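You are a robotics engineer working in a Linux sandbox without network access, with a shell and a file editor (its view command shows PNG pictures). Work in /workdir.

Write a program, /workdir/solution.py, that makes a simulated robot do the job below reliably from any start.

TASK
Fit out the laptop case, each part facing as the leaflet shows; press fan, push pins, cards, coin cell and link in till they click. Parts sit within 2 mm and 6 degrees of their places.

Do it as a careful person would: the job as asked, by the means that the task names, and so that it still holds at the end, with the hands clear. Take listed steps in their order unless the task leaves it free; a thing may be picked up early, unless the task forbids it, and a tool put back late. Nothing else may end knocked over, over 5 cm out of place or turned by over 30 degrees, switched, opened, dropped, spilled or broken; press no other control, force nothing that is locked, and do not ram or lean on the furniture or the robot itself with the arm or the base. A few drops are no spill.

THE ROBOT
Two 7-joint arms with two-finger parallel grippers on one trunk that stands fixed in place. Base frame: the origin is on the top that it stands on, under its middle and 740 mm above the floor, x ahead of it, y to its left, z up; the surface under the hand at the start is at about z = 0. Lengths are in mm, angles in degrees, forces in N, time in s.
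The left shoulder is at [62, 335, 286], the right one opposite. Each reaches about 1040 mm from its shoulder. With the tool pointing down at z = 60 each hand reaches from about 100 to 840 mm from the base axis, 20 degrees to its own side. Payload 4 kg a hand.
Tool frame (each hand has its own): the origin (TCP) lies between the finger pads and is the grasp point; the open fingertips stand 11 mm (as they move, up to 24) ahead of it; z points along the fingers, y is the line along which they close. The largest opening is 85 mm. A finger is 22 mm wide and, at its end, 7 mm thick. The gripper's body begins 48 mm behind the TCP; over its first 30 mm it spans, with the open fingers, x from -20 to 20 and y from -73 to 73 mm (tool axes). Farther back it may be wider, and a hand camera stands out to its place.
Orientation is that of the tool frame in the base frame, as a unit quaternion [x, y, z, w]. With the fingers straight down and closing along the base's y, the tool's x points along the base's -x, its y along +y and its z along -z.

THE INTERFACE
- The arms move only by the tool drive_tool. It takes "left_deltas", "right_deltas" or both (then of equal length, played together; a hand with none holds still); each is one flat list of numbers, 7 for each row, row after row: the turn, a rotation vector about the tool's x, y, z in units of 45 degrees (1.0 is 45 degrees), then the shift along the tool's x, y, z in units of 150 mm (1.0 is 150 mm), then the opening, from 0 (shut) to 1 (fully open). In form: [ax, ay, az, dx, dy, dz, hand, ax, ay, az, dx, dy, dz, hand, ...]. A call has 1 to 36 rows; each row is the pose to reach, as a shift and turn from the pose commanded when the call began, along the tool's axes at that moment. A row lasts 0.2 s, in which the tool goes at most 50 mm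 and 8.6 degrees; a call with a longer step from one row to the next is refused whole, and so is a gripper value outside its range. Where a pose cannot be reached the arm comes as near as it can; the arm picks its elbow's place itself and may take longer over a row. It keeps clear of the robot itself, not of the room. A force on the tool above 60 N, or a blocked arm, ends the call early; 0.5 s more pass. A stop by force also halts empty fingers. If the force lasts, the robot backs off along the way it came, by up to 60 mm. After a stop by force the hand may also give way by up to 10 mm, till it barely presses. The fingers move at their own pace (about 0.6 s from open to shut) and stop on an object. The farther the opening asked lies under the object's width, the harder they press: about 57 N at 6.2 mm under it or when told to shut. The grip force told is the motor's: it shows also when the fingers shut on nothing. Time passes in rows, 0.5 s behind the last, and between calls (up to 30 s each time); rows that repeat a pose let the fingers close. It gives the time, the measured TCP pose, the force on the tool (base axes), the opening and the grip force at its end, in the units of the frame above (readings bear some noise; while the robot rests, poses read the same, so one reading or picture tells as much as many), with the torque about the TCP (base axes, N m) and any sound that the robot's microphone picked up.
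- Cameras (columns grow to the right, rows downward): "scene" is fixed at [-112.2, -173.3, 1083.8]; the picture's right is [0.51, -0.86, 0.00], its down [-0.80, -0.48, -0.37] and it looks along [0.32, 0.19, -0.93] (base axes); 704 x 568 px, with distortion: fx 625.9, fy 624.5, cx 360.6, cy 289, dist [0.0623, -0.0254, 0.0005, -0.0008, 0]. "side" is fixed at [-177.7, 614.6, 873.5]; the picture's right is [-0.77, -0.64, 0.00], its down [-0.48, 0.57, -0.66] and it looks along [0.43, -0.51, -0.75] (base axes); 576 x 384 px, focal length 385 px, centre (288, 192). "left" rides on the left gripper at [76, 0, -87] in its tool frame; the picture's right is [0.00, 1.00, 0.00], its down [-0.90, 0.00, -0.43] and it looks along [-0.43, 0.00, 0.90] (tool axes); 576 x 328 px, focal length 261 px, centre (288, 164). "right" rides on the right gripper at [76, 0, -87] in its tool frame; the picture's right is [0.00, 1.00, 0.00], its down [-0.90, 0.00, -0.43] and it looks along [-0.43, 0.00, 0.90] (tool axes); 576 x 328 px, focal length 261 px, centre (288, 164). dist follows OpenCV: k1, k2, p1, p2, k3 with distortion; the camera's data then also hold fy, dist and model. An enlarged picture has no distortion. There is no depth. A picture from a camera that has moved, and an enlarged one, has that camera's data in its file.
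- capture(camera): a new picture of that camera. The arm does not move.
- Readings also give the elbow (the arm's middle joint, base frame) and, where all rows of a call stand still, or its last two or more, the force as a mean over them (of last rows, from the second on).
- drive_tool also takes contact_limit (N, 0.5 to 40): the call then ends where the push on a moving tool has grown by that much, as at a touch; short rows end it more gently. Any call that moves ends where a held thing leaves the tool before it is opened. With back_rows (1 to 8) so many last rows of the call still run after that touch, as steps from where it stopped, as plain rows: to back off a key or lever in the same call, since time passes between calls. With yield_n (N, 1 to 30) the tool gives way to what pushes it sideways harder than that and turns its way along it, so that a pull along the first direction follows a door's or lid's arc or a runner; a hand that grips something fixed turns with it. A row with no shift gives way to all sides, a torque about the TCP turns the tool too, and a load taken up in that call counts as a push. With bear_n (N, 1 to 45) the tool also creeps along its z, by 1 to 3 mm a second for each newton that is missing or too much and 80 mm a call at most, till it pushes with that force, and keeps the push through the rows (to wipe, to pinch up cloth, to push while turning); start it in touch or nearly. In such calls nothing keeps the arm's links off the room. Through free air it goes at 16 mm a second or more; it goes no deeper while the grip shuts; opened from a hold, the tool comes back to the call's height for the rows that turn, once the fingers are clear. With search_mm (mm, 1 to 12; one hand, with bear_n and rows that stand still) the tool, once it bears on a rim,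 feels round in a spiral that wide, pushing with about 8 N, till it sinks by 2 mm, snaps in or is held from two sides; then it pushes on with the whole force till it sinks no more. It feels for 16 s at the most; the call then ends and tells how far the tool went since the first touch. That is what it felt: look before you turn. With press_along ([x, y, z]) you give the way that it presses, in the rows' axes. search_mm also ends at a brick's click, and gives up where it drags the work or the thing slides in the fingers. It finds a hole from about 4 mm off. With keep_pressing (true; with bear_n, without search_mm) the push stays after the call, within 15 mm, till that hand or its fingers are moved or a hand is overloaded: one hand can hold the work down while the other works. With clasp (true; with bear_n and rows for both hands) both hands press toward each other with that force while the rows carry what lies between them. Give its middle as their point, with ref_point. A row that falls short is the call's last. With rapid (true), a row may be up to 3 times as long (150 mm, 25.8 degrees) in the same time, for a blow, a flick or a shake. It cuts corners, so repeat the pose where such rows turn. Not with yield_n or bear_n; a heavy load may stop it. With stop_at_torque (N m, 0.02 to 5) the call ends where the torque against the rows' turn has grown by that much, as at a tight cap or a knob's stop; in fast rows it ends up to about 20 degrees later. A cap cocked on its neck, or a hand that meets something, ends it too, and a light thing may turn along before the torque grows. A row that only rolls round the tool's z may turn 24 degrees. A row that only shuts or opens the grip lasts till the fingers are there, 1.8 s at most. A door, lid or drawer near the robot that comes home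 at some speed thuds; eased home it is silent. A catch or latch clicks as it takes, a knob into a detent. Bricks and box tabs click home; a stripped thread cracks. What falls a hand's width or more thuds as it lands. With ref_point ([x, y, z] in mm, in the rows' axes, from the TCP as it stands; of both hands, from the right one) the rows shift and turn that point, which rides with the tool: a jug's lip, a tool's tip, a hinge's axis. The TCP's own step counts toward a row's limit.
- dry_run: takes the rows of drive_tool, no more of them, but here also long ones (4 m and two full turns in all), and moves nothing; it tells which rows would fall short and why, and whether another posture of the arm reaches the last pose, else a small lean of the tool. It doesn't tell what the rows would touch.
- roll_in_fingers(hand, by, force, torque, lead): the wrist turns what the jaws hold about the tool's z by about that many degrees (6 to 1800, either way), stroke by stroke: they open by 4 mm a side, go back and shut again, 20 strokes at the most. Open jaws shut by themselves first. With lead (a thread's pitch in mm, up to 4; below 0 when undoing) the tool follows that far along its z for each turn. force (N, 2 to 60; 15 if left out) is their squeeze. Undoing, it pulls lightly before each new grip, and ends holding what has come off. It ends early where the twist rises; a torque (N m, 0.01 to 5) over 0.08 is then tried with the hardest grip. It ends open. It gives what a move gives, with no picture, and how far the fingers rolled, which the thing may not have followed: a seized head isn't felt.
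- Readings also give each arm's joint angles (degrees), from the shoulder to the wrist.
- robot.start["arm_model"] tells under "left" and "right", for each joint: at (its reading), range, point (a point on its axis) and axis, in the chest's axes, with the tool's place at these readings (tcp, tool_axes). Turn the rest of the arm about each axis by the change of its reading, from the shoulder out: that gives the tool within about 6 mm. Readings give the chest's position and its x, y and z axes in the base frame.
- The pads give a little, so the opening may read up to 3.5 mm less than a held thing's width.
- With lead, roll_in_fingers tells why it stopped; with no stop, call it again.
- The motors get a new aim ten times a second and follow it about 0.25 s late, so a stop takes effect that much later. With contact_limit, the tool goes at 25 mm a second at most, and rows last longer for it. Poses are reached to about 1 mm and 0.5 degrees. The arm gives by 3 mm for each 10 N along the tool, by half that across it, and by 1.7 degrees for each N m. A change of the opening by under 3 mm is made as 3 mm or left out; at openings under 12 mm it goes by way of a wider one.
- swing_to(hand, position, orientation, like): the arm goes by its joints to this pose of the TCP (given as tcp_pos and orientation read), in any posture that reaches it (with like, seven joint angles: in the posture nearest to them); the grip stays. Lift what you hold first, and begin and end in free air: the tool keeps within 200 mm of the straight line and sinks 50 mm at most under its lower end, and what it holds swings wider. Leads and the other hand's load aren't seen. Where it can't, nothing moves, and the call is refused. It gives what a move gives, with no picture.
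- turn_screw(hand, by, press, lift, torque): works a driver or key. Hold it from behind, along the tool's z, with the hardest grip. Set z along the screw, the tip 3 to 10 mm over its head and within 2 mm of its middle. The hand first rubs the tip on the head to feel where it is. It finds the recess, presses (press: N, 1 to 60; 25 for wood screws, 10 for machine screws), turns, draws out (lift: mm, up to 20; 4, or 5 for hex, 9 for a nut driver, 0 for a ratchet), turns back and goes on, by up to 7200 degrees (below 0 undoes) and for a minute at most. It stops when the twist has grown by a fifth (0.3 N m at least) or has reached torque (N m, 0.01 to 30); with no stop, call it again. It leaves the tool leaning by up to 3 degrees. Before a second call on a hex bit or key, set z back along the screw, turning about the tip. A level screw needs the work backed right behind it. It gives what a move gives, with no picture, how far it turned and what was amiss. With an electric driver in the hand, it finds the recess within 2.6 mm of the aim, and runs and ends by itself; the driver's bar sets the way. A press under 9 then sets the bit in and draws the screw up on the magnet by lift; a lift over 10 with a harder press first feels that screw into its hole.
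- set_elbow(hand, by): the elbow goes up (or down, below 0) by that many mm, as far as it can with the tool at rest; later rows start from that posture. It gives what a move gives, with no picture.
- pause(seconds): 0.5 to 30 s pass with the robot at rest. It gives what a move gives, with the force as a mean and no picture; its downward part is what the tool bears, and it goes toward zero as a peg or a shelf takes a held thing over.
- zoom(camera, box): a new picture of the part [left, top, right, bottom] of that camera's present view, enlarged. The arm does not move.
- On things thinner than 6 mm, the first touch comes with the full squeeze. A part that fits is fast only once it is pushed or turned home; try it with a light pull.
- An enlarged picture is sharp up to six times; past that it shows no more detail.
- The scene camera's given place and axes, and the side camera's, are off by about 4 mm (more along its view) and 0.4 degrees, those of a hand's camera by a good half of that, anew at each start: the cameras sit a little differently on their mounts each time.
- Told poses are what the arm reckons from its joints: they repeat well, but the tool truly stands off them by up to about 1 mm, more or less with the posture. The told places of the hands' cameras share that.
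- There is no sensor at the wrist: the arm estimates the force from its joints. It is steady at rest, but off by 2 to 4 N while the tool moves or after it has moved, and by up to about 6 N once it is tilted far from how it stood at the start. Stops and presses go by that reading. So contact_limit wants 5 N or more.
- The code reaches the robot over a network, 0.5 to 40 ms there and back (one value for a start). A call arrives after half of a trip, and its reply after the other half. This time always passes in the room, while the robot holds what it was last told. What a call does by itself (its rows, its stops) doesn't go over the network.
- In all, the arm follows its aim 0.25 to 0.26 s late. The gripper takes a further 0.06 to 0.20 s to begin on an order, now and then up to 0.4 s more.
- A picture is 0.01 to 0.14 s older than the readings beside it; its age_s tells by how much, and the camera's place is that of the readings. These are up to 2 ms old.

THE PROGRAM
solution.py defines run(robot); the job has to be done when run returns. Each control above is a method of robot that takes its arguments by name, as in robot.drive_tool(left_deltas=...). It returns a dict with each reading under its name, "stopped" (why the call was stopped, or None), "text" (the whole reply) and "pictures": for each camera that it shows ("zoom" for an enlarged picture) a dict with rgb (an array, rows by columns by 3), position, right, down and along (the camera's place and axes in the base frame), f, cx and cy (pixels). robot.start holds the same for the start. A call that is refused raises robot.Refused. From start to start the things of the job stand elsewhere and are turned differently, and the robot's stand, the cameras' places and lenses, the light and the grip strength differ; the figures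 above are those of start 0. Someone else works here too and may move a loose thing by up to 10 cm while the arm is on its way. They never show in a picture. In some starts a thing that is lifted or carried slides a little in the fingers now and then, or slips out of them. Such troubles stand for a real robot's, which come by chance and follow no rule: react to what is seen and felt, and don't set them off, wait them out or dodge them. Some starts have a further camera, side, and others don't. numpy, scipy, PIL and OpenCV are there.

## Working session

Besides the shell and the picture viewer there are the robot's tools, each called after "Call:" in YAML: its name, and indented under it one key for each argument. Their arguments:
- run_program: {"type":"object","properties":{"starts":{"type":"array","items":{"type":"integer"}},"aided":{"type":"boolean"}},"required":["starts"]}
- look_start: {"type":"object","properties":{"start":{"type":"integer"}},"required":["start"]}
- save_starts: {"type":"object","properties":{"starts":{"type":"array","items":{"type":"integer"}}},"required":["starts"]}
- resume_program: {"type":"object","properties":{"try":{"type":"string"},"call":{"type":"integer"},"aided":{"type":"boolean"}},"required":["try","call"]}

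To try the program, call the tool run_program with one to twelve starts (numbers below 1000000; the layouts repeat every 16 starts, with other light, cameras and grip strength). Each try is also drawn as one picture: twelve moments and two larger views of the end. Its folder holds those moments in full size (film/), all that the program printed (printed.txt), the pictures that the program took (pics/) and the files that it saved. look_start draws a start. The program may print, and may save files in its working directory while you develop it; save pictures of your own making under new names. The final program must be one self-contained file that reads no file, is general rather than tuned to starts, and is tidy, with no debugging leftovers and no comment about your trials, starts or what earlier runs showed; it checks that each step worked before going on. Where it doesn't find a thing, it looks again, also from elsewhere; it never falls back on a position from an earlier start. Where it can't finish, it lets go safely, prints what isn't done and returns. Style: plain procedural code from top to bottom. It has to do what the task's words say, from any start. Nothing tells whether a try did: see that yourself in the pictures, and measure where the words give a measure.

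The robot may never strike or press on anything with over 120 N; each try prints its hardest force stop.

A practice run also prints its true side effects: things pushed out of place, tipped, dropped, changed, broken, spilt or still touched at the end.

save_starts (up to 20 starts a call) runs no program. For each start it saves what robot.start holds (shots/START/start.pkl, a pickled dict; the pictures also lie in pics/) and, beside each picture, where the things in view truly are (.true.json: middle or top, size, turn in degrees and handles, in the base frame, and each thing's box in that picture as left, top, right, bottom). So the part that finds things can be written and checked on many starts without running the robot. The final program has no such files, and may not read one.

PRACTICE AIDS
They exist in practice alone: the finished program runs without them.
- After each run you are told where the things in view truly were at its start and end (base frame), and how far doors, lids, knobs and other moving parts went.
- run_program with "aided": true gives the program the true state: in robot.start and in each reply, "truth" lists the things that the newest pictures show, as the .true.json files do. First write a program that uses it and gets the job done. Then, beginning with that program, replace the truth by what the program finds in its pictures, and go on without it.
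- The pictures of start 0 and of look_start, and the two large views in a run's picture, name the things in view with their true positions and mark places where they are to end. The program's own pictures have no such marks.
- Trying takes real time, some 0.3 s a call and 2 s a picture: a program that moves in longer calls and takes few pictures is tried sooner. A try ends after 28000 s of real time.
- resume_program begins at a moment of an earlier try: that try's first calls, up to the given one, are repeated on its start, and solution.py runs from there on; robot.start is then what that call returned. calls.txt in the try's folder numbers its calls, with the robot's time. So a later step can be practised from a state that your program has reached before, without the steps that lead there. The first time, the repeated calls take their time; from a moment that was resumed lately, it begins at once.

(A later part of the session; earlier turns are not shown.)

```bash
cd /workdir; cat src/e_find.py src/f_plan.py
```

```text
# ---------------------------------------------------------------- finding things

# The ranges of brightness, of red against green and of blue against green that each colour takes.
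TINTS = dict(black=((0, -0.1, -0.1), (0.6, 0.1, 0.1)), dark=((0, -0.15, -0.1), (0.9, 0.15, 0.12)),
             white=((0.5, -0.08, -0.12), (2, 0.08, 0.06)), metal=((0.2, -0.08, -0.08), (2, 0.1, 0.08)),
             green=((0, -1, -1), (1.1, -0.06, -0.06)), blue=((0, -1, 0.04), (1.1, 0, 1)), red=((0, 0.1, -0.1), (1.1, 1, 0.1)),
             orange=((0, 0.1, -1), (1.1, 1, -0.06)), yellow=((0.3, -0.2, -1), (1.3, 0.3, -0.05)))
ALIKE_AFTER = dict(speaker=180, touchpad=180, link=180, coin=90)
TRAY, PAD = 6.0, 13.0
PIXELS = np.dstack(np.meshgrid(np.arange(576.0), np.arange(328.0)))


def rays(view, uv):
    return np.concatenate([(uv - view['c']) / view['f'], np.ones_like(uv[..., :1])], -1) @ view['T'][:3, :3].T


def ground(view, uv, z):
    """Where the pixels' rays meet the level z."""
    eye, along = view['T'][:3, 3], rays(view, np.asarray(uv, float))
    return eye + along * (z - eye[2]) / np.minimum(along[..., 2:], -0.05)


def tint(view, rgb):
    r, g, b = np.moveaxis(rgb / S['white'][view['hand']], -1, 0)
    bright = (r + g + b) / 3
    return np.stack([bright, (r - g) / (bright + 0.2), (b - g) / (bright + 0.2)], -1)


def floor_level(view, uv):
    """How high the ground is at these pixels, going by its colour: the green mat, a pale tray or something else."""
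    bright, red, blue = np.moveaxis(tint(view, sample(view['rgb'], uv)), -1, 0)
    mat = (red < -0.09) & (blue > red) & (blue < 0.03) & (bright < 0.65)
    return np.where(inside(view, uv), np.where(mat, 0, np.where(red < 0.09, TRAY, PAD)), np.inf)


def changes(old, new):
    """The surroundings of all that differs between two pictures from the same place, as a mask."""
    before, square = sample(old['rgb'], project(old, ground(new, PIXELS, 12))), np.ones((3, 3))
    before *= np.median((new['rgb'] + 1) / (before + 1))
    excess = np.maximum(cv2.erode(before, square) - new['rgb'], new['rgb'] - cv2.dilate(before, square))
    differs = ((excess - 0.06 * before).max(2) > 4 + 4 * new['grain']) & inside(new, PIXELS)
    return cv2.dilate(np.float32(cv2.blur(np.float32(differs), (5, 5)) > 0.2), np.ones((9, 9)))


def shows(view, rgb, colour):
    """How well these pixels pass for a colour, from 0 to 1."""
    seen = tint(view, rgb)
    return np.exp(-(((seen - np.clip(seen, *TINTS[colour])) / (0.12, 0.04, 0.04)) ** 2).sum(-1))


def colour_match(shape, T, view):
    """How well the picture's colours agree with those of a shape at this pose, from 0 to 1."""
    outline, eye = project(view, apply(T, shape['points'])), view['T'][:3, 3]
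    uv = np.mgrid[0:1:24j, 0:1:24j].reshape(2, -1).T * np.ptp(outline, axis=0) + outline.min(0)
    beyond = eye + rays(view, uv) * 1.3 * norm(T[:3, 3] - eye)
    enter, leave = crossings(shape, apply(inv(T), beyond), apply(inv(T), eye))
    names = np.array([s['colour'] for s in shape['solids']])[np.where(enter < leave, leave, 0).argmax(1)]
    hit = (enter < leave).any(1) & inside(view, uv) & np.isin(names, list(TINTS))
    seen = sample(view['rgb'], uv[None])[0]
    return sum(shows(view, seen[hit & (names == name)], name).sum() for name in set(names[hit])) / max(hit.sum(), 1)


def edge_field(image, grain, weight=1.0):
    """The directions of an image's edges as doubled angles; strong edges all count the same."""
    gx, gy = (cv2.Sobel(image, cv2.CV_32F, *axis) / 8 for axis in ((1, 0), (0, 1)))
    field = np.stack([(gx * gx - gy * gy).mean(2), (2 * gx * gy).mean(2)], -1)
    return cv2.GaussianBlur(np.float32(field * (weight / (norm(field, axis=2) + (grain + 1.5) ** 2))[..., None]), (0, 0), 0.7)


def agreement(field, points, along):
    """For each cell of an edge field, how well it bears out edges at these points from there, with these directions."""
    cells, angle = np.round(points).astype(int), 2 * np.arctan2(along[:, 1], along[:, 0])
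    half = np.abs(cells).max()
    pattern = np.zeros((2 * half + 1, 2 * half + 1, 2), np.float32)
    np.add.at(pattern, (cells[:, 1] + half, cells[:, 0] + half), -np.c_[np.cos(angle), np.sin(angle)] / len(cells))
    return cv2.matchTemplate(cv2.copyMakeBorder(field, half, half, half, half, cv2.BORDER_CONSTANT), pattern, cv2.TM_CCORR)


def outline_of(name, T, eye, spacing):
    """The points on a part's edges that an eye sees with nothing in the way, and the edges' directions."""
    points, along = edge_points(SHAPES[name], apply(inv(T), eye), spacing)
    shown = ~hidden(SHAPES[name], T, apply(T, points), eye)
    return apply(T, points[shown]), along[shown] @ T[:3, :3].T


def plan_view(view, z, pitch, area):
    """The picture's edge field on the level z as seen from above, and the x and y of its first cell."""
    corners = ground(view, [(0, 0), (576, 0), (0, 328), (576, 328)], z)[:, :2]
    low, high = np.maximum(corners.min(0), area[0]), np.minimum(corners.max(0), area[1])
    if (high - low).min() < 8 * pitch:
        return None, low
    x, y = np.meshgrid(np.arange(low[0], high[0], pitch), np.arange(low[1], high[1], pitch))
    uv = project(view, np.stack([x, y, np.full_like(x, z)], -1))
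    blur = max(0.4 * pitch * view['f'] / (view['T'][2, 3] - z), 0.3)
    top = sample(cv2.GaussianBlur(view['rgb'], (0, 0), blur), uv)
    return edge_field(top, view['grain'], inside(view, uv) * sample(view['changed'], uv)), low


def stances(name):
    """The ways in which a thing rests on the level z = 0, each with the angle after which it looks the same."""
    if name == 'pin':
        return [(shift(-2, 0, 5.5), 360), (shift(0, 0, 8) @ ry(90), 1)]
    return [(raised(np.eye(4), 3 * (name == 'sink')), ALIKE_AFTER.get(name, 360))]


def matches(name, view, area, z, pitch, most, yaws=None):
    """The best places for a shape's outline in a picture: (score, pose), were its top at the level z."""
    field, low = plan_view(view, z, pitch, area)
    found = []
    for stance, period in stances(name) if field is not None else []:
        points, along = outline_of(name, stance, np.array([0, 0, 3000.0]), pitch * 0.7)
        radius = norm(points[:, :2], axis=1).max() / pitch
        best, best_yaw = np.zeros(field.shape[:2]), np.zeros(field.shape[:2])
        for yaw in np.arange(0, period, min(150 / radius, 20)) if yaws is None else yaws:
            score = agreement(field, apply(rz(yaw), points)[:, :2] / pitch, apply(rz(yaw), along))
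            best, best_yaw = np.maximum(best, score), np.where(score > best, yaw, best_yaw)
        rows, columns = np.nonzero((best == cv2.dilate(best, np.ones((9, 9)))) & (best > 0.15))
        for k in np.argsort(-best[rows, columns])[:most]:
            r, c = rows[k], columns[k]
            place = shift(*(low + np.array([c, r]) * pitch), z - np.median(points[:, 2]))
            found.append((best[r, c], place @ rz(best_yaw[r, c]) @ stance))
    return sorted(found, key=lambda match: -match[0])


def pin_matches(middle, views):
    """The best poses for a pin near a point: every way that it may point is tried at every place around, in all pictures."""
    places = np.mgrid[-16:17, -16:17, 3:32].reshape(3, -1).T + middle * (1, 1, 0)
    turns = [rz(yaw) @ ry(slant) for slant in (0, -30, 30) for yaw in range(0, 360, 20)] + [ry(90), ry(-90)]
    turns, scores = [R @ shift(-4, 0, 0) for R in turns], 0
    for view in views:
        eye = view['T'][:3, 3]
        pitch = 0.5 * view['f'] / norm(middle - eye)
        small = cv2.resize(cv2.GaussianBlur(view['rgb'], (0, 0), 0.3 * pitch), None, fx=1 / pitch, fy=1 / pitch)
        field, pale = edge_field(small, view['grain']), cv2.GaussianBlur(np.float32(shows(view, small, 'metal')), (0, 0), 4)
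        uv, maps = (project(view, places)[None] + 0.5) / pitch - 0.5, []
        for points, along in (outline_of('pin', shift(*middle) @ R, eye, 0.4) for R in turns):
            at = project(view, points)
            maps.append(pale * agreement(field, (at - project(view, middle)) / pitch, project(view, points + 0.1 * along) - at))
        scores = scores + np.vstack([sample(one, uv) for one in maps])
    return [shift(*places[scores[k].argmax()]) @ turns[k] for k in np.argsort(-scores.max(1))[:12]]


def lowest(name, T):
    return apply(T, SHAPES[name]['points'])[:, 2].min()


def slid(T, view, z):
    """A pose moved along the camera's ray until its origin has risen by z."""
    along = T[:3, 3] - view['T'][:3, 3]
    return shift(*(along * z / along[2])) @ T


def looseness(name, mm, tilt):
    """The spread for a fit: a pin may not roll, since nothing shows it."""
    return (*mm, 0.01, tilt, 10) if name == 'pin' else (*mm, tilt, tilt, 6)


def likeness(name, T, views, shares):
    return float(np.mean([share * colour_match(SHAPES[name], T, view) for view, share in zip(views, shares)]))


def size_of(name):
    return np.ptp(SHAPES[name]['points'], axis=0).max()


def overlap(name, T, other, U):
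    """How much of the smaller of two parts the other one covers, seen from above."""
    outlines = [cv2.convexHull(np.float32(apply(pose, SHAPES[part]['points'])[:, :2])) for part, pose in ((name, T), (other, U))]
    return cv2.intersectConvexConvex(*outlines)[0] / min(map(cv2.contourArea, outlines))


def ringed(T, view):
    """For what share of the ways out from a pin's head the picture gets darker, as it does all round a true pin."""
    spokes = level(circle(0, 0, 1), 0)[:, None] * np.arange(0, 9, 0.5)[:, None]
    bright = sample(view['rgb'], project(view, apply(T, (4, 0, 0)) + spokes)).mean(2) + 1
    return np.clip((1 - bright[:, 9:].min(1) / bright[:, :6].mean()) / 0.08, 0, 1).mean()


def sightings(name, views, wanted, fallen):
    """Where a part may lie in these pictures, best first: (score, pose, picture). One that has fallen may lean."""
    rough, most = [], 90 if name == 'pin' and not fallen else 14
    for view in views:
        pitch = max(min(size_of(name) / 32, 3), 0.9 * view['T'][2, 3] / view['f'], 0.6)
        rough += [(score, T, view) for score, T in matches(name, view, S['bench'], 14, pitch, most) if wanted(T) and not any(
            hidden(shape, pose, raised(T, 3)[None, :3, 3], view['T'][:3, 3])[0]
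            for shape, pose in ((SHAPES['leaflet'], S['leaflet']), (SHAPES['stand'], np.eye(4)), view['blockers'][0]))]
    rough = [(score * (0.15 + colour_match(SHAPES[name], T, view)), T, view) for score, T, view in rough]
    found, spread = [], looseness(name, (4, 4, 4), 10 if fallen or name == 'sink' else 1.5)
    slants = [np.eye(4)] + [rx(28), rx(-28), ry(28), ry(-28)] * (fallen and name != 'pin')
    for _, T, view in sorted(rough, key=lambda match: -match[0])[:most]:
        fits = [fit(SHAPES[name], slid(T @ slant, view, z - lowest(name, T @ slant)), [view], spread, 2) for z in (0, PAD) for slant in slants]
        T, shares = max(fits, key=lambda result: result[1][0])
        whole = inside(view, project(view, apply(T, edge_points(SHAPES[name], apply(inv(T), view['T'][:3, 3]), 1)[0]))).mean()
        found.append((likeness(name, T, [view], shares) * min(whole + 0.15, 1) * (ringed(T, view) ** 2 if name == 'pin' else 1), T, view))
    found.sort(key=lambda match: -match[0])
    return [one for k, one in enumerate(found) if all(overlap(name, one[1], name, other[1]) < 0.1 for other in found[:k])]


def to_hole(point, view):
    """The way from a point on the heat sink to the dark round hole near it; none if the fingers or the held pin hide it."""
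    ways = level(np.mgrid[-10:10.1:0.25, -10:10.1:0.25].reshape(2, -1).T, 0)
    radius = norm(ways, axis=1).reshape(81, 81)
    covered = [hidden(shape, T, point + ways, view['T'][:3, 3]) for shape, T in (view['blockers'][0], view['blockers'][-1])]
    shown = cv2.erode(np.float32(~np.any(covered, axis=0)).reshape(81, 81), np.ones((3, 3)))
    bright, means = np.log(sample(view['rgb'], project(view, point + ways).reshape(81, 81, 2)).mean(2) + 8), []
    for patch in (radius < 2.3, (radius > 2.8) & (radius < 3.8)):
        seen, total = (cv2.filter2D(image, -1, np.float32(patch / patch.sum())) for image in (shown, bright * shown))
        means.append(np.where(seen > 0.4, total / (seen + 1e-6), np.nan))
    contrast = np.nan_to_num(means[1] - means[0]) * (radius < 6)
    return ways[contrast.argmax()] * (contrast.max() > 0.9)


def find_case(views):
    rough = [(*match, view) for view in views for match in matches('case', view, S['bench'], 12, 2.5, 2, np.arange(-104, -75, 2))]
    fits = [fit(SHAPES['case'], slid(T, view, -T[2, 3]), [view], (6, 6, 0.05, 0.01, 0.01, 2), 3) for _, T, view in rough]
    return max(((shares[0], T) for T, shares in fits), key=lambda result: result[0], default=(0, None))


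def find_leaflet(views):
    """Seeks the pose behind the case at which the leaflet's outline has paper inside it and none outside."""
    def outline(grow):
        along = np.linspace(0.05, 0.95, 12)
        return apply(rx(59.3), [(424 * t - 212, -grow, 0) for t in along] + [(u * (212 + grow), 298 * t, 0) for t in along for u in (-1, 1)])

    def contrast(poses, view):
        pale = []
        for grow in (-5, 5):
            uv = project(view, outline(grow) @ poses[:, :3, :3].transpose(0, 2, 1) + poses[:, None, :3, 3])
            pale.append(np.where(inside(view, uv), np.minimum(sample(view['rgb'], uv).min(-1) / S['white'][view['hand']].min(), 0.6), np.nan))
        return np.nansum(pale[0] - pale[1], axis=1)

    poses = np.array([S['case'] @ shift(x, y, 0) @ rz(yaw)
                      for x in range(-150, 151, 6) for y in range(125, 290, 5) for yaw in range(-18, 19, 3)])
    score = sum(contrast(poses, view) for view in views)
    return score.max(), poses[score.argmax()]


# ---------------------------------------------------------------- choosing a grip

# The leaflet's steps: the part, its seat in the case and whether it is pressed.
STEPS = [('speaker', (-134, -65, 11), False), ('speaker', (134, -65, 11), False),
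         ('hinge', (-122, 88.5, 11), False), ('hinge', (122, 88.5, 11), False),
         ('port', (125, 29, 12.7), False), ('touchpad', (0, -65, 11), False), ('fan', (-124.05, 19, 11), True),
         ('sink', (-58, 61, 17), False), ('pin', (-58, 84, 19), True), ('pin', (-58, 38, 19), True),
         ('memory', (18, 75, 15.3), True), ('memory', (18, 29, 15.3), True), ('coin', (-62, -5, 15.5), True),
         ('storage', (8, -11, 15.3), True), ('link', (96, 9, 16.5), True), ('radio', (118, 40.2, 16.4), True),
         ('battery', (0, -65, 14.3), False)]

# Where a part may be held: what the hold costs, the closing line's angle from the part's y, the width, the place of
# the fingertips, how much higher they may stay, and how far the hold may slide along the part. The dear holds are for
# a part that has fallen where its edges cannot be reached.
HOLDS = dict(speaker=[(0, 90, 21.9, (0, 0, 2), 4.2, 12), (4, 0, 44, (0, 0, 4.6), 1.8, 0)],
             hinge=[(0, 90, 39.7, (0, 5, 0), 4, 0), (0.8, 0, 18.7, (0, 4, 1), 2.5, 0)],
             port=[(0, 90, 44, (0, 0, -1), 1.7, 24), (3, 0, 66.6, (16.2, 0, 2.6), 2.8, 4), (4, 0, 13.8, (18, 0, 2.6), 2.8, 0)],
             touchpad=[(0, 0, 40, (0, 0, -1), 1.7, 24)],
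             fan=[(0, 0, 52, (0, 0, 2), 4, 12), (0.8, 90, 52, (0, 0, 2), 4, 12)],
             sink=[(0, 0, 10, (-28, 0, 1.5), 2, 0), (0.8, 0, 15.8, (-55, 0, -3), 3, 0)],
             memory=[(0, 0, 30, (0, 0, -1), 1.7, 20), (0.8, 90, 68, (0, 0, -1), 1.7, 6)],
             coin=[(0.8 * n, axis, 19.8, (0, 0, -1.6), 2.2, 4) for n, axis in enumerate((0, 90, 45, 135))],
             storage=[(0, 0, 22, (0, 0, -1), 1.7, 24), (0.8, 90, 80.1, (0, 0, -1), 1.7, 0)],
             link=[(0, 0, 13.9, (0, 0, -0.2), 2, 12), (0.8, 90, 44, (0, 0, -0.2), 2, 0)],
             radio=[(0, 90, 22.1, (0, 0, -0.9), 1.6, 6), (0.8, 0, 30, (0, 0, -0.9), 1.6, 6)],
             battery=[(0, 0, 53.6, (0, 0, 1), 2.5, 30)])
TILTS = (0, 8, -8, 15, -15, 22, -22, 30, -30, 36, -36, 43, -43)
OPEN_BY = 8.0
LET_GO = 3.0


def home(k):
    name, place, _ = STEPS[k]
    return shift(*place) @ ry(-90 * (name == 'pin'))


def corner_at(corner, yaw, tilt, width):
    """The tool's pose that puts the fingertips' lower corner at this point."""
    return shift(*corner) @ pointing(yaw, tilt) @ shift(np.copysign(11, tilt), 0, -tip_z(width))


def grips(name, T):
    """The ways to hold a part that lies at T, the best first. grip is the tool's pose in the part's frame;
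    a grip that is not true serves only to lay the part down elsewhere. A kind that has failed costs more."""
    found = pin_grips(T) if name == 'pin' else []
    for n, (cost, axis, width, place, spare, play) in enumerate(HOLDS.get(name, [])):
        roll = climb((T @ rz(axis))[2, 1])
        for skew in {0, roll * (abs(roll) > 3)}:
            base = shift(*place) @ rz(axis) @ rx(-skew) @ shift(0, 0, -width / 2 * np.sin(np.radians(abs(skew))))
            span = width * np.cos(np.radians(skew)) + 1.6 * np.sin(np.radians(abs(skew)))
            for slide, tilt, flip in product({play * share for share in (-1, -0.5, -0.25, 0, 0.25, 0.5, 1)}, TILTS, (0, 180)):
                a, depth = np.radians(abs(tilt) + 0.01), spare + 0.6
                back = np.copysign(min(22 * np.cos(a), depth / np.tan(a)) - depth * np.tan(a), tilt) / 2
                back *= 0.3 if name == 'coin' and tilt else 1
                G = base @ shift(slide, 0, 0) @ rz(flip) @ corner_at((-back, 0, 0), 0, tilt, span)
                found.append(dict(cost=cost + abs(tilt) / 8 + abs(slide) / 5 + abs(skew) / 4, grip=G, width=span,
                                  spare=spare, true=not skew, kind=(n, round(slide / 16), not skew)))
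    for way in found:
        way['cost'] += 4 * S['missed'].count(way['kind'])
    return sorted(found, key=lambda way: way['cost'])


def pin_grips(T):
    """A lying pin is taken nearly square to the fingers with its shaft standing out past their side, so that the hand
    can turn over and set it in; else by its head, its shaft or its ends, to be laid where there is room for that.
    One that stands on its shaft is taken from above, and one that stands on its head aslant, to be laid down."""
    def way(cost, G, width, spare, kind, true=False):
        return dict(cost=cost, grip=G, width=width, spare=spare, true=true, kind=kind)

    def over(tilt, z, width):
        return corner_at((-np.copysign(11 - abs(tilt) / 4, tilt), 0, z), 0, tilt, width)

    if T[2, 0] >= 0.6:
        return [way(0, ry(90) @ rz(yaw) @ over(0, 2, 11), 11, 2.8, yaw % 180 // 60, True) for yaw in range(0, 360, 30)]
    if T[2, 0] <= -0.6:
        return [way(abs(abs(tilt) - 45) / 10 + 2 * (width < 11), ry(-90) @ rz(yaw) @ corner_at((-tilt / 45, 0, z), 0, tilt, width),
                    width, spare, (width, yaw % 180 // 60))
                for yaw, tilt, (width, z, spare) in product(range(0, 360, 30), (45, -45, 35, -35, 55, -55), ((11, -7.5, 2), (4.1, 0.6, 1.2)))]
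    found = [way(0, corner_at((20.3, 0, -5.2), 0, -10, 11), 11, 1.2, 'square', True)]
    for tilt, flip, slide in product(TILTS, (0, 180), (0, 7, -7)):
        cost = 0.1 + abs(tilt) / 8 + abs(slide) / 8
        found.append(way(cost, shift(4 + slide, 0, 0) @ rz(flip) @ over(tilt, -5, 11), 11, 2.8, ('head', slide)))
        found.append(way(cost + 2, shift(1.1, slide, 0) @ rz(flip + 90) @ over(tilt, -3, 13.8), 13.8, 1.8, ('ends', slide)))
    for tilt, flip in product((0.01, 8), (0, 180)):
        G = shift(-1 - tilt / 8, 0, -2.4) @ rz(flip) @ corner_at((0, 0, 0), 0, tilt if flip else -tilt, 4.1)
        found.append(way(2.5 + tilt / 8, G, 4.1, 1.7, 'shaft'))
    return found


def seat_poses(k, G):
    """The poses in the case's frame at which a part held so is let in. A pin leans a little to keep the hand's body off the case."""
    name, place, _ = STEPS[k]
    if name != 'pin':
        return [home(k)]
    slant = max(21 + climb(G[0, 2]), 0)
    return [shift(*place) @ rz(yaw) @ shift(0, 0, -4.5) @ ry(slant - 90) @ shift(4.5, 0, 0) for yaw in range(0, 360, 15)]


def finger_points(width, spread):
    """Points on the fingers' ends, in the tool's frame, while they open by so much from this width."""
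    ends = [(x, 0) for x in np.linspace(-11.4, 11.4, 13)] + [(x, -z) for x in (-11.4, 11.4) for z in (2.5, 5, 9)]
    return np.array([(x, side * (w / 2 + y), tip_z(w) + z) for x, z in ends for side in (-1, 1)
                     for w, y in ((width, 0.3), (width, 2), (width, 4.2), (width, 6.6), (min(width + spread, 85), 7))])


def headroom(T, width, spread, things, most=9.0):
    """How far the tool has to stay above this pose for the fingers to keep off these things."""
    points = apply(T, finger_points(width, spread))
    near = [(shape, pose) for shape, pose in things if distances(shape, pose, points.mean(0)[None])[0] < width / 2 + 30]
    for rise in np.arange(0, most, 0.3):
        if all(distances(shape, pose, points + (0, 0, rise)).min() > 0.05 for shape, pose in near):
            return rise
    return np.inf


def load_of(name, G):
    """The corners of a box around a held part, in the tool's frame."""
    points = SHAPES[name]['points']
    return apply(inv(G), list(product(*np.c_[points.min(0), points.max(0)])))


def workable(hand, T, width, load=NOTHING, room=0.0):
    """Whether the hand can work at this pose and come to it from above."""
    return reachable(hand, (T, raised(T, 45)), width, load, room)


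def ground_under(thing, points):
    """How high the ground is under points beside a part. A part on its pad has the tray around it."""
    low = lowest(thing['name'], thing['T'])
    if low > 10 or within_case(thing['T']):
        return np.full(len(points), min(low, TRAY))
    levels, spots = [], points * (1, 1, 0) + (0, 0, 3)
    for view in thing['views']:
        covered = [hidden(shape, T, spots + (*offset, 0), view['T'][:3, 3]) for offset in circle(0, 0, 1.3, 4)
                   for shape, T in ((SHAPES[thing['name']], raised(thing['T'], 1)), view['blockers'][0])]
        levels.append(np.where(np.any(covered, axis=0), np.inf, floor_level(view, project(view, spots)[None])[0]))
    levels = np.min(levels + [np.full(len(points), np.inf)], axis=0)
    return np.where((levels > low + 3) & (levels < np.inf), levels, low)


def pick_rise(thing, way, spread):
    """How far a grip has to be raised to keep the fingers off all else. What the part rests on may be touched,
    so the case counts as lying no higher than the part's lowest point allows."""
    name, T = thing['name'], thing['T']
    points = apply(T @ way['grip'], finger_points(way['width'], spread))
    rise = max((ground_under(thing, points) - points[:, 2]).max(), 0)
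    others = [(SHAPES[other['name']], other['T']) for other in S['things']
              if other['score'] > 0.55 and norm(other['T'][:2, 3] - T[:2, 3]) > 9]
    sunk = max(distances(SHAPES['case'], S['case'], apply(T, SHAPES[name]['points'])).min(), -1.5)
    others += [(shape, raised(S['case'] @ U, min(sunk, 0))) for shape, U in in_case()]
    return rise + headroom(raised(T @ way['grip'], rise), way['width'], spread, others, way['spare'] - rise)


def stretch(hand, T):
    """A small cost for working near either end of the arm's reach."""
    return ((norm(apply(T, (0, 0, -310)) - shoulder(hand)) - 480) / 250) ** 4


def looked_from(thing, hand, pose):
    """Whether the last close look at a part was taken by this hand, from above about this pose."""
    if not thing['looks'] or thing['looks'][-1][0] != hand:
        return False
    d = gap(thing['looks'][-1][1], pose)
    return norm(d[:3]) < 32 and norm(d[3:]) < 25


def lifts(thing, way):
    """The hands that can take a part with this grip, each with the grip as it then is. Where there is little room,
    the fingers open less. A grip that needs one more look costs the more, the more looks there have been."""
    pose = thing['T'] @ way['grip']
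    costs = {hand: way['cost'] + stretch(hand, pose) + min(len(thing['looks']), 3) * (not looked_from(thing, hand, pose))
             for hand in SIDE if workable(hand, pose, way['width'] + OPEN_BY)}
    for spread in (OPEN_BY, LET_GO + 0.5) if costs else ():
        rise = pick_rise(thing, way, spread)
        if rise < np.inf:
            return [dict(way, hand=hand, rise=rise, spread=spread, grip=inv(thing['T']) @ raised(pose, rise),
                         cost=cost + rise + (OPEN_BY - spread) / 2) for hand, cost in costs.items()]
    return []


def way_in(k, hand, G, width, source):
    """The best pose at the seat for a part held so, for a hand that comes from a pose: (cost, pose in the case's frame)."""
    found, before = [(np.inf, None)], posture(hand, source) if source is not None else None
    for seat in seat_poses(k, G):
        T = S['case'] @ seat @ G
        if workable(hand, T, width, load_of(STEPS[k][0], G)):
            far = 0 if before is None else sweep(before, posture(hand, T)) / 200
            cramped = 1 - workable(hand, T, width, room=15)
            rise = headroom(seat @ G, width, LET_GO, in_case(), 6)
            found.append((rise / 2 + max(rise - 3, 0) + stretch(hand, T) + far + cramped, seat))
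    return min(found, key=lambda way: way[0])


def direct_plan(k, thing):
    """The best way for one hand to take a part to its seat, or None."""
    best = dict(cost=12)
    for way in grips(thing['name'], thing['T']):
        if way['cost'] >= best['cost'] - 0.6:
            break
        for lift in lifts(thing, way) if way['true'] else []:
            extra, seat = way_in(k, lift['hand'], lift['grip'], lift['width'], thing['T'] @ lift['grip'])
            if lift['cost'] + extra < best['cost']:
                best = dict(lift, cost=lift['cost'] + extra, seat=seat)
    return best if 'seat' in best else None


def detour(spots, source):
    """What the way from a point to the case costs by way of these spots. Behind the robot's stand there is little room."""
    return norm(spots - S['case'][:3, 3], axis=1) + 0.6 * norm(spots - source, axis=1) + 5 * np.maximum(60 - spots[:, 0], 0)


def free_spots(radius, source):
    """Places on the bare mat with this much room around them, those on the shortest way from a point to the case first."""
    x, y = np.meshgrid(np.arange(*S['bench'][:, 0], 4), np.arange(*S['bench'][:, 1], 4))
    P = np.stack([x, y, 0 * x], -1)
    bare = cv2.medianBlur(np.uint8(np.any([floor_level(view, project(view, P)) == 0 for view in S['views']], axis=0)), 5)
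    for thing in S['things']:
        bare[norm(P[..., :2] - thing['T'][:2, 3], axis=-1) < norm(SHAPES[thing['name']]['points'], axis=1).max()] = 0
    room = cv2.distanceTransform(np.pad(bare, 1), cv2.DIST_L2, 5)[1:-1, 1:-1] * 4
    spots = P[::6, ::6][room[::6, ::6] > radius]
    return spots[np.argsort(detour(spots, source))]


def put_pose(name, rest, G, width):
    """The tool's pose that lays a part held so on the mat, with its closing line level. A pin that was
    taken standing is let go with its shaft still a little raised."""
    if name == 'pin':
        rest = rest @ ry(np.clip(climb(G[0, 2]) - 20, 0, 20)) @ rx(np.degrees(np.arctan2(-G[1, 2], -G[2, 2])))
    T = rest @ G
    level_out = frame(turn(unit(np.cross(T[:3, 1], (0, 0, 1))), -climb(T[2, 1])))
    T = shift(*rest[:3, 3]) @ level_out @ shift(*-rest[:3, 3]) @ T
    return raised(T, 0.3 - apply(T, np.r_[finger_points(width, LET_GO), apply(inv(G), SHAPES[name]['points'])])[:, 2].min())


def staging_plan(k, ways_up, source):
    """A way to lay a part, held in one of these ways, on the mat where it can be taken anew for its seat, or None."""
    name = STEPS[k][0]
    stance = stances(name)[0][0]
    stance = stance @ ry(4.5) @ shift(0, 0, -1.2) if name == 'sink' else stance
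    onward = [(way, hand) for way in [way for way in grips(name, stance) if way['true']][:24] for hand in SIDE
              if way_in(k, hand, way['grip'], way['width'], None)[0] < np.inf]
    for room, spot in product((30, 0), free_spots(norm(SHAPES[name]['points'], axis=1).max() + 30, source) if ways_up else []):
        found = []
        for yaw in range(0, 360, 45):
            rest = shift(*spot) @ rz(yaw) @ stance
            later = next((way['cost'] + stretch(hand, rest @ way['grip']) for way, hand in onward if stretch(hand, rest @ way['grip']) < 0.4
                          and workable(hand, rest @ way['grip'], way['width'] + OPEN_BY, room=room)), None)
            for lift in ways_up if later is not None else []:
                T = put_pose(name, rest, lift['grip'], lift['width'])
                if workable(lift['hand'], T, lift['width'], load_of(name, lift['grip']), room):
                    found.append(dict(lift, cost=10 + lift['cost'] + later + stretch(lift['hand'], T), rest=rest))
                    break
        if found:
            return min(found, key=lambda plan: plan['cost'])
    return None


def plan_for(k, thing):
    """How to take a part: straight to its seat if one grip serves, else to the mat. None if no grip does."""
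    ways_up = (lift for way in grips(thing['name'], thing['T']) for lift in lifts(thing, way))
    return direct_plan(k, thing) or staging_plan(k, sorted(islice(ways_up, 16), key=lambda lift: lift['cost']), thing['T'][:3, 3])


def tidied(name, T):
    """Of the poses that look the same, the one nearest to the case's turn; a pin's is the one with its y level."""
    if name == 'pin':
        y = unit(np.cross((0, 0, 1), T[:3, 0])) if abs(T[2, 0]) < 0.999 else T[:3, 1]
        return frame(np.c_[T[:3, 0], y, np.cross(T[:3, 0], y)], T[:3, 3])
    period = ALIKE_AFTER.get(name, 360)
    return T @ rz(-period * round(heading((inv(S['case']) @ T)[:, 0]) / period))
```

```bash
cd /workdir; cat src/g_look.py
```

```text
# ---------------------------------------------------------------- looking about

def vantage(point, height, jitter=0.0, thrift=0.0):
    """A hand and a pose from which its camera sees a point from above, clear of the fingers.
    The nearer hand is taken; a parked one counts as farther by thrift."""
    hands = sorted(SIDE, key=lambda hand: norm(point[:2] - shoulder(hand)[:2]) + thrift * S['idle'][hand])
    asides = np.vstack([(0, 0)] + [circle(0, 0, height * r, 8) for r in (0.14, 0.28, 0.44)]) + S['random'].normal(0, jitter, 2)
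    for aside in asides:
        eye = np.array([*(point[:2] + aside), height])
        z = unit(point - eye)
        for hand in hands:
            for yaw in (0, 180, 90, -90):
                x = unit(np.cross(z, apply(rz(yaw), (1, 0, 0))))
                T = frame(np.c_[x, np.cross(z, x), z], eye) @ rx(-13) @ inv(CAMERA)
                if reachable(hand, [T], 85, room=15):
                    return hand, T
    raise Failed('there is nowhere to look from')


def overview(hand, T):
    travel(hand, T)
    if opening(hand) < 80:
        set_fingers(hand, 85)
    return dict(zoom(hand, (288, 100), 165), pose=T)


def calibrate(hand):
    """Finds how the camera truly sits on the hand, from how it sees its own fingers."""
    S['fix'][hand], errors, tips = np.eye(4), [], shift(0, 0, 12)
    starts = [shift(0.8 * u, y, 0.6 * u) for u in np.arange(-8, 9, 2) for y in np.arange(-8, 9, 2)]
    for width in (50, 42, 34, 26, 38, 46, 30, 20):
        set_fingers(hand, width)
        pads = model(finger_solids(opening(hand))[:4])
        pads['edges'] = pads['edges'][pads['edges'][:, [2, 5]].max(1) > tip_z(opening(hand)) - 30]
        view = dict(look(hand, apply(tool(hand), pads['points']), 8), blockers=[])
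        fits = [fit(pads, view['tool'] @ start, [view], (3, 3, 4, 0.3, 0.3, 0.4), 1.5, view['tool']) for start in starts]
        T, shares = max(fits, key=lambda result: result[1][0])
        if shares[0] > 0.68:
            errors.append(gap(view['tool'] @ tips, T @ tips))
            starts = [inv(view['tool']) @ T]
        if len(errors) == 5:
            break
    if not errors:
        raise Failed(f'the {hand} camera does not show its fingers')
    S['fix'][hand] = inv(CAMERA) @ tips @ inv(nudge(np.median(errors, axis=0))) @ inv(tips) @ CAMERA
    set_fingers(hand, 85)


def survey(jitter=0.0):
    """Takes pictures of the whole bench from above."""
    low, high = S['bench']
    places = [vantage(np.array([*(low + (high - low) * (u, v)), 0]), 500, jitter) for v in (0.81, 0.5, 0.19) for u in (0.2, 0.5, 0.8)]
    return [overview(hand, T) for hand, T in sorted(places, key=lambda place: place[0])]


def set_up():
    """Parks both arms, checks the cameras and finds the case, the bench around it and the leaflet."""
    for hand in SIDE:
        move(hand, raised(aim(hand), max(400 - tool(hand)[2, 3], 0)))
    for hand in sorted(SIDE, key=lambda hand: -SIDE[hand] * tool(hand)[1, 3]):
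        swing(hand, parking(hand), posture(hand, parking(hand)))
    set_bench(S['bench'])
    for y in (150, -150):
        hand, T = vantage(np.array([290.0, y, 0]), 600)
        travel(hand, T)
        calibrate(hand)
        S['views'].append(zoom(hand, (288, 164), 288))
        pixels = S['views'][-1]['rgb'][:200].reshape(-1, 3)
        S['white'][hand] = np.median(pixels[pixels.min(1) > np.percentile(pixels.min(1), 88)], axis=0)
    share, S['case'] = find_case(S['views'])
    if share < 0.6:
        S['views'] = survey()
        share, S['case'] = find_case(S['views'])
    if share < 0.6:
        raise Failed('the case was not found')
    set_bench(S['case'][:2, 3] + np.array([(-390, -650), (410, 650)]))
    S['leaflet'] = find_leaflet(S['views'])[1]
    S['views'] = survey()
    S['leaflet'] = find_leaflet(S['views'])[1]
    for name in sorted({step[0] for step in STEPS}, key=lambda name: -size_of(name)):
        seek(name, S['views'], False)


def missing(name):
    return sum(step[0] == name and k not in S['placed'] for k, step in enumerate(STEPS))


def over_case(points):
    return (np.abs(apply(inv(S['case']), points)[..., :2]) < (174, 120)).all(-1)


def within_case(T):
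    return over_case(T[:3, 3])


def unclaimed(name, T, case_too):
    """Whether a pose is on the bench and clear of the parts that are known already, and of the case unless that is searched too."""
    if (np.abs(T[:2, 3] - S['bench'].mean(0)) > np.ptp(S['bench'], axis=0) / 2 - 10).any() or (within_case(T) and not case_too):
        return False
    if any(STEPS[k][0] == name and norm((S['case'] @ U)[:2, 3] - T[:2, 3]) < 8 for k, U in S['placed'].items()):
        return False
    return all(distances(SHAPES[thing['name']], thing['T'], np.array([[*T[:2, 3], thing['T'][2, 3] + 1]]))[0] > 3
               for thing in S['things'] if thing['name'] == name or (thing['score'] > 0.6 and not case_too))


def seek(name, views, lost):
    """Notes the likeliest places of the parts of this name that are still unknown, and a few more where the part is
    small or was lost. A lost one may lie aslant, or in the case."""
    wanted = missing(name) - sum(thing['name'] == name and thing['score'] > 0.6 for thing in S['things'])
    found = sightings(name, views, lambda T: unclaimed(name, T, lost), lost)
    for score, T, view in found[:max(wanted + 3 * (lost or size_of(name) < 25), 0)]:
        score *= 0.7 ** sum(other == name and norm(T[:2, 3] - place) < 10 for other, place in S['doubted'])
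        if score > (0.25 if lost else 0.4):
            note(name, T, score, [view])


def note(name, T, score, views=()):
    """Notes where a part lies, and the pictures that show it there."""
    eye = views[-1]['T'] if views else raised(T, 200)
    S['things'].append(dict(name=name, T=tidied(name, T), score=score, views=views, eye=eye, looks=[]))


def forget(thing):
    S['things'] = [other for other in S['things'] if other is not thing]


def all_known(name):
    """Whether as many parts of this name are known for sure as are still to be fitted."""
    return sum(thing['name'] == name and thing['score'] > 0.8 for thing in S['things']) >= missing(name)


def search(name, point):
    """Looks for a lost part wherever something has changed since the earlier pictures, beginning near a point.
    Only the newest picture of the case tells what has changed in it."""
    def remoteness(old):
        return norm(ground(old, (288, 164), 0)[:2] - point[:2]) - 1000 * (old is S['before'] and over_case(point))

    def likely():
        return sum(thing['name'] == name and thing['score'] > 0.5 for thing in S['things'])

    S['things'] = [thing for thing in S['things'] if thing['name'] != name or thing['score'] > 0.6]
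    known = likely()
    for old in sorted(S['views'] + [S['before']], key=remoteness):
        view = overview(old['hand'], old['pose'])
        view['changed'] = changes(old, view) * np.float32((old is S['before']) | ~over_case(ground(view, PIXELS, 12)))
        seek(name, [view], True)
        if likely() > known:
            return


def two_views(hand, pose, points, width):
    """Two close pictures of these points from well apart, with the tool turned as in this pose."""
    def serves(T):
        camera = dict(T=T @ CAMERA, f=261.4, c=np.array([288, 164]))
        apart = unit(camera['T'][:3, 3] - middle) @ unit((last @ CAMERA)[:3, 3] - middle) < np.cos(np.radians(13))
        return (apart and (np.abs(project(camera, middle) - (288, 130)) < (200, 105)).all()
                and not hidden(model(finger_solids(wide)), T, middle[None], camera['T'][:3, 3])[0] and reachable(hand, (T, last), wide)
                and room_for(hand, arm_balls(hand, posture(hand, T), 85)) > 6)

    last, middle, wide = raised(pose, 45), points.mean(0), min(width + 36, 85)
    asides = [(-65, 0, 75), (-30, 55, 75), (-30, -55, 75), (-45, 0, 95), (0, 55, 60), (0, -55, 60), (45, 0, 60), (-35, 0, 45),
               (0, 40, 45), (0, -40, 45), (70, 0, 100), (0, 0, 130)]
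    firsts = (shift(*apply(rz(heading(pose[:, 1]) + 90), aside)) @ pose for aside in asides)
    first = next(filter(serves, firsts), None)
    if first is None:
        S['barred'].append((hand, pose))
        raise Failed('there is no second view')
    travel(hand, first)
    set_fingers(hand, wide)
    views = [look(hand, points, 22)]
    if move(hand, last):
        raise Failed('stopped while looking')
    return views + [look(hand, points, 22)]


def best_fit(name, starts, views, enough):
    """The likeliest of a part's fits from these starts, which end at the first that is likely enough: (likeness, pose).
    A loose part lies on top, so only the fingers may hide its edges."""
    best, views = (0.0, np.eye(4)), [dict(view, blockers=view['blockers'][:1]) for view in views]
    for start in starts:
        T, shares = fit(SHAPES[name], start, views, looseness(name, (4, 4, 4), 6), 1.8)
        best = max(best, (likeness(name, T, views, shares), T), key=lambda result: result[0])
        if best[0] > enough:
            break
    return best


def contest(name, score, T, views):
    """Where a fit is not beyond doubt, tries the part slid along its sides, since its pattern may repeat,
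    and turned about its middle, until nothing is likelier: (likeness, pose)."""
    points = SHAPES[name]['points']
    middle, half = (points.min(0) + points.max(0)) / 2, np.ptp(points, axis=0) / 2
    angles = () if name in ALIKE_AFTER else (90, 180, 270) if name == 'fan' else (180,)
    turns = [shift(*middle + (*aside, 0)) @ rz(angle) @ shift(*-middle) for angle in angles for aside in [(0, 0), *circle(0, 0, 3, 4)]]
    slides = [shift(*np.eye(3)[axis] * way * by) for axis in (0, 1) for by in np.arange(4, min(half[axis], 37), 4) for way in (-1, 1)]
    for moves, enough, lead in ((slides, 0.9, 0.08), (turns, 0.8, 0.01)):
        if score < enough and name != 'pin':
            rival = best_fit(name, [T @ one for one in moves], views, enough)
            if rival[0] > score + lead:
                return contest(name, *rival, views)
    return score, T


def locate_pin(T, views):
    """Fits a pin that lies near T to two close pictures, to each by itself, since they may differ by a millimetre: (likeness, pose)."""
    found = []
    for start in [T] + pin_matches(T[:3, 3], views):
        fits = [fit(SHAPES['pin'], start, [view], looseness('pin', (1, 1, 1), 6), 1.2) for view in views]
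        found.append((np.mean([likeness('pin', U, [view], shares) for (U, shares), view in zip(fits, views)]), fits[-1][0]))
    score, T = max(found, key=lambda result: result[0])
    return score, fit(SHAPES['pin'], T, views, looseness('pin', (2, 2, 2), 4), 1.2)[0]


def locate(name, T, seen_in, views):
    """Fits a part that lies about at T to two close pictures, trying it level first: (likeness, pose)."""
    def starts(slant):
        for (guess, view), way in product(guesses, range(0, 360 if slant else 1, 45 if slant > 10 else 90)):
            axis = apply(rz(heading(guess[:, 0]) + way), (1, 0, 0))
            aslant = frame(turn(axis, slant) @ guess[:3, :3], guess[:3, 3])
            yield from [aslant] + [slid(aslant, view, z - lowest(name, aslant)) for z in (0, TRAY, PAD, 19)]

    if name == 'pin':
        return locate_pin(T, views)
    outline = apply(T, SHAPES[name]['points'])[:, :2]
    found = matches(name, views[1], (outline.min(0) - 20, outline.max(0) + 20), 12, np.clip(size_of(name) / 45, 0.45, 2.5), 1)
    guesses, best = [(T, seen_in)] + [(U, views[1]) for _, U in found], (0.0, T)
    for slant in (0, 7, 15, 24, 35):
        best = max(best, contest(name, *best_fit(name, starts(slant), views, 0.8), views), key=lambda result: result[0])
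        if best[0] > 0.68 or best[0] < 0.15:
            break
    return best


def possible(name, T, score):
    """Whether a loose part can lie so: it is not sunk into the case or another part, and is not itself a fitted part.
    Bits of other things pass for a pin, so one that lies over any of them has to be beyond doubt."""
    if name == 'pin':
        core = apply(T, [(4, 0, 0)]) - (0, 0, 2.2 if score > 0.75 else 25)
        others = [(SHAPES[thing['name']], thing['T']) for thing in S['things'] if thing['name'] != name and thing['score'] > 0.6]
        return not any(hidden(shape, pose, core, core[0] + (0, 0, 60))[0] for shape, pose in scenery() + others)
    T = inv(S['case']) @ T
    points = apply(T, np.r_[SHAPES[name]['points'], [body['points'].mean(0) for body in SHAPES[name]['solids']]])
    if ((np.abs(points[:, :2]) < (156, 103)).all(1) & (points[:, 2] < FLOOR - 3.5)).any():
        return False
    return not any(distances(SHAPES[STEPS[k][0]], U, points).min() < -3
                   or (STEPS[k][0] == name and overlap(name, T, name, U) > 0.3 and T[2, 3] < U[2, 3] + 2.5) for k, U in S['placed'].items())


def examine(thing, hand, pose, width):
    """Looks closely at a part, from above the pose at which it is to be taken. If one that was plain to see is gone, looks around."""
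    name = thing['name']
    views = two_views(hand, pose, apply(thing['T'], SHAPES[name]['points']), width)
    score, T = locate(name, thing['T'], dict(T=thing['eye']), views)
    if score < 0.5 or not possible(name, T, score):
        forget(thing)
        S['doubted'].append((name, thing['T'][:2, 3]))
        if thing['score'] > 0.7 and not all_known(name):
            search(name, thing['T'][:3, 3])
        return
    T = tidied(name, fit(SHAPES[name], T, views, looseness(name, (3, 3, 3), 6), 0.6)[0])
    if name == 'pin' and T[2, 0] < -0.94:
        T = fit(SHAPES[name], shift(*T[:3, 3]) @ ry(90), views, (3, 3, 3, 0.01, 0.01, 0.01), 1.2)[0]
    elif np.sin(np.radians(lean(T))) * size_of(name) < 3 and T[2, 2] > 0:
        T = shift(*T[:3, 3]) @ rz(heading(T[:, 0]))
    over = lowest(name, T) - max(z for z in (-np.inf, 0, TRAY, PAD) if z < lowest(name, T))
    if 0.6 < over < 3 and not within_case(T):
        T = slid(T, views[1], 0.6 - over)
    thing.update(T=T, score=1 + score, views=views, eye=views[1]['T'], looks=thing['looks'] + [(hand, pose)])
    S['things'] = [other for other in S['things'] if other is thing or overlap(name, T, other['name'], other['T']) < 0.1
                   or other['score'] > (thing['score'] if other['name'] == name else 0.75)]
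```

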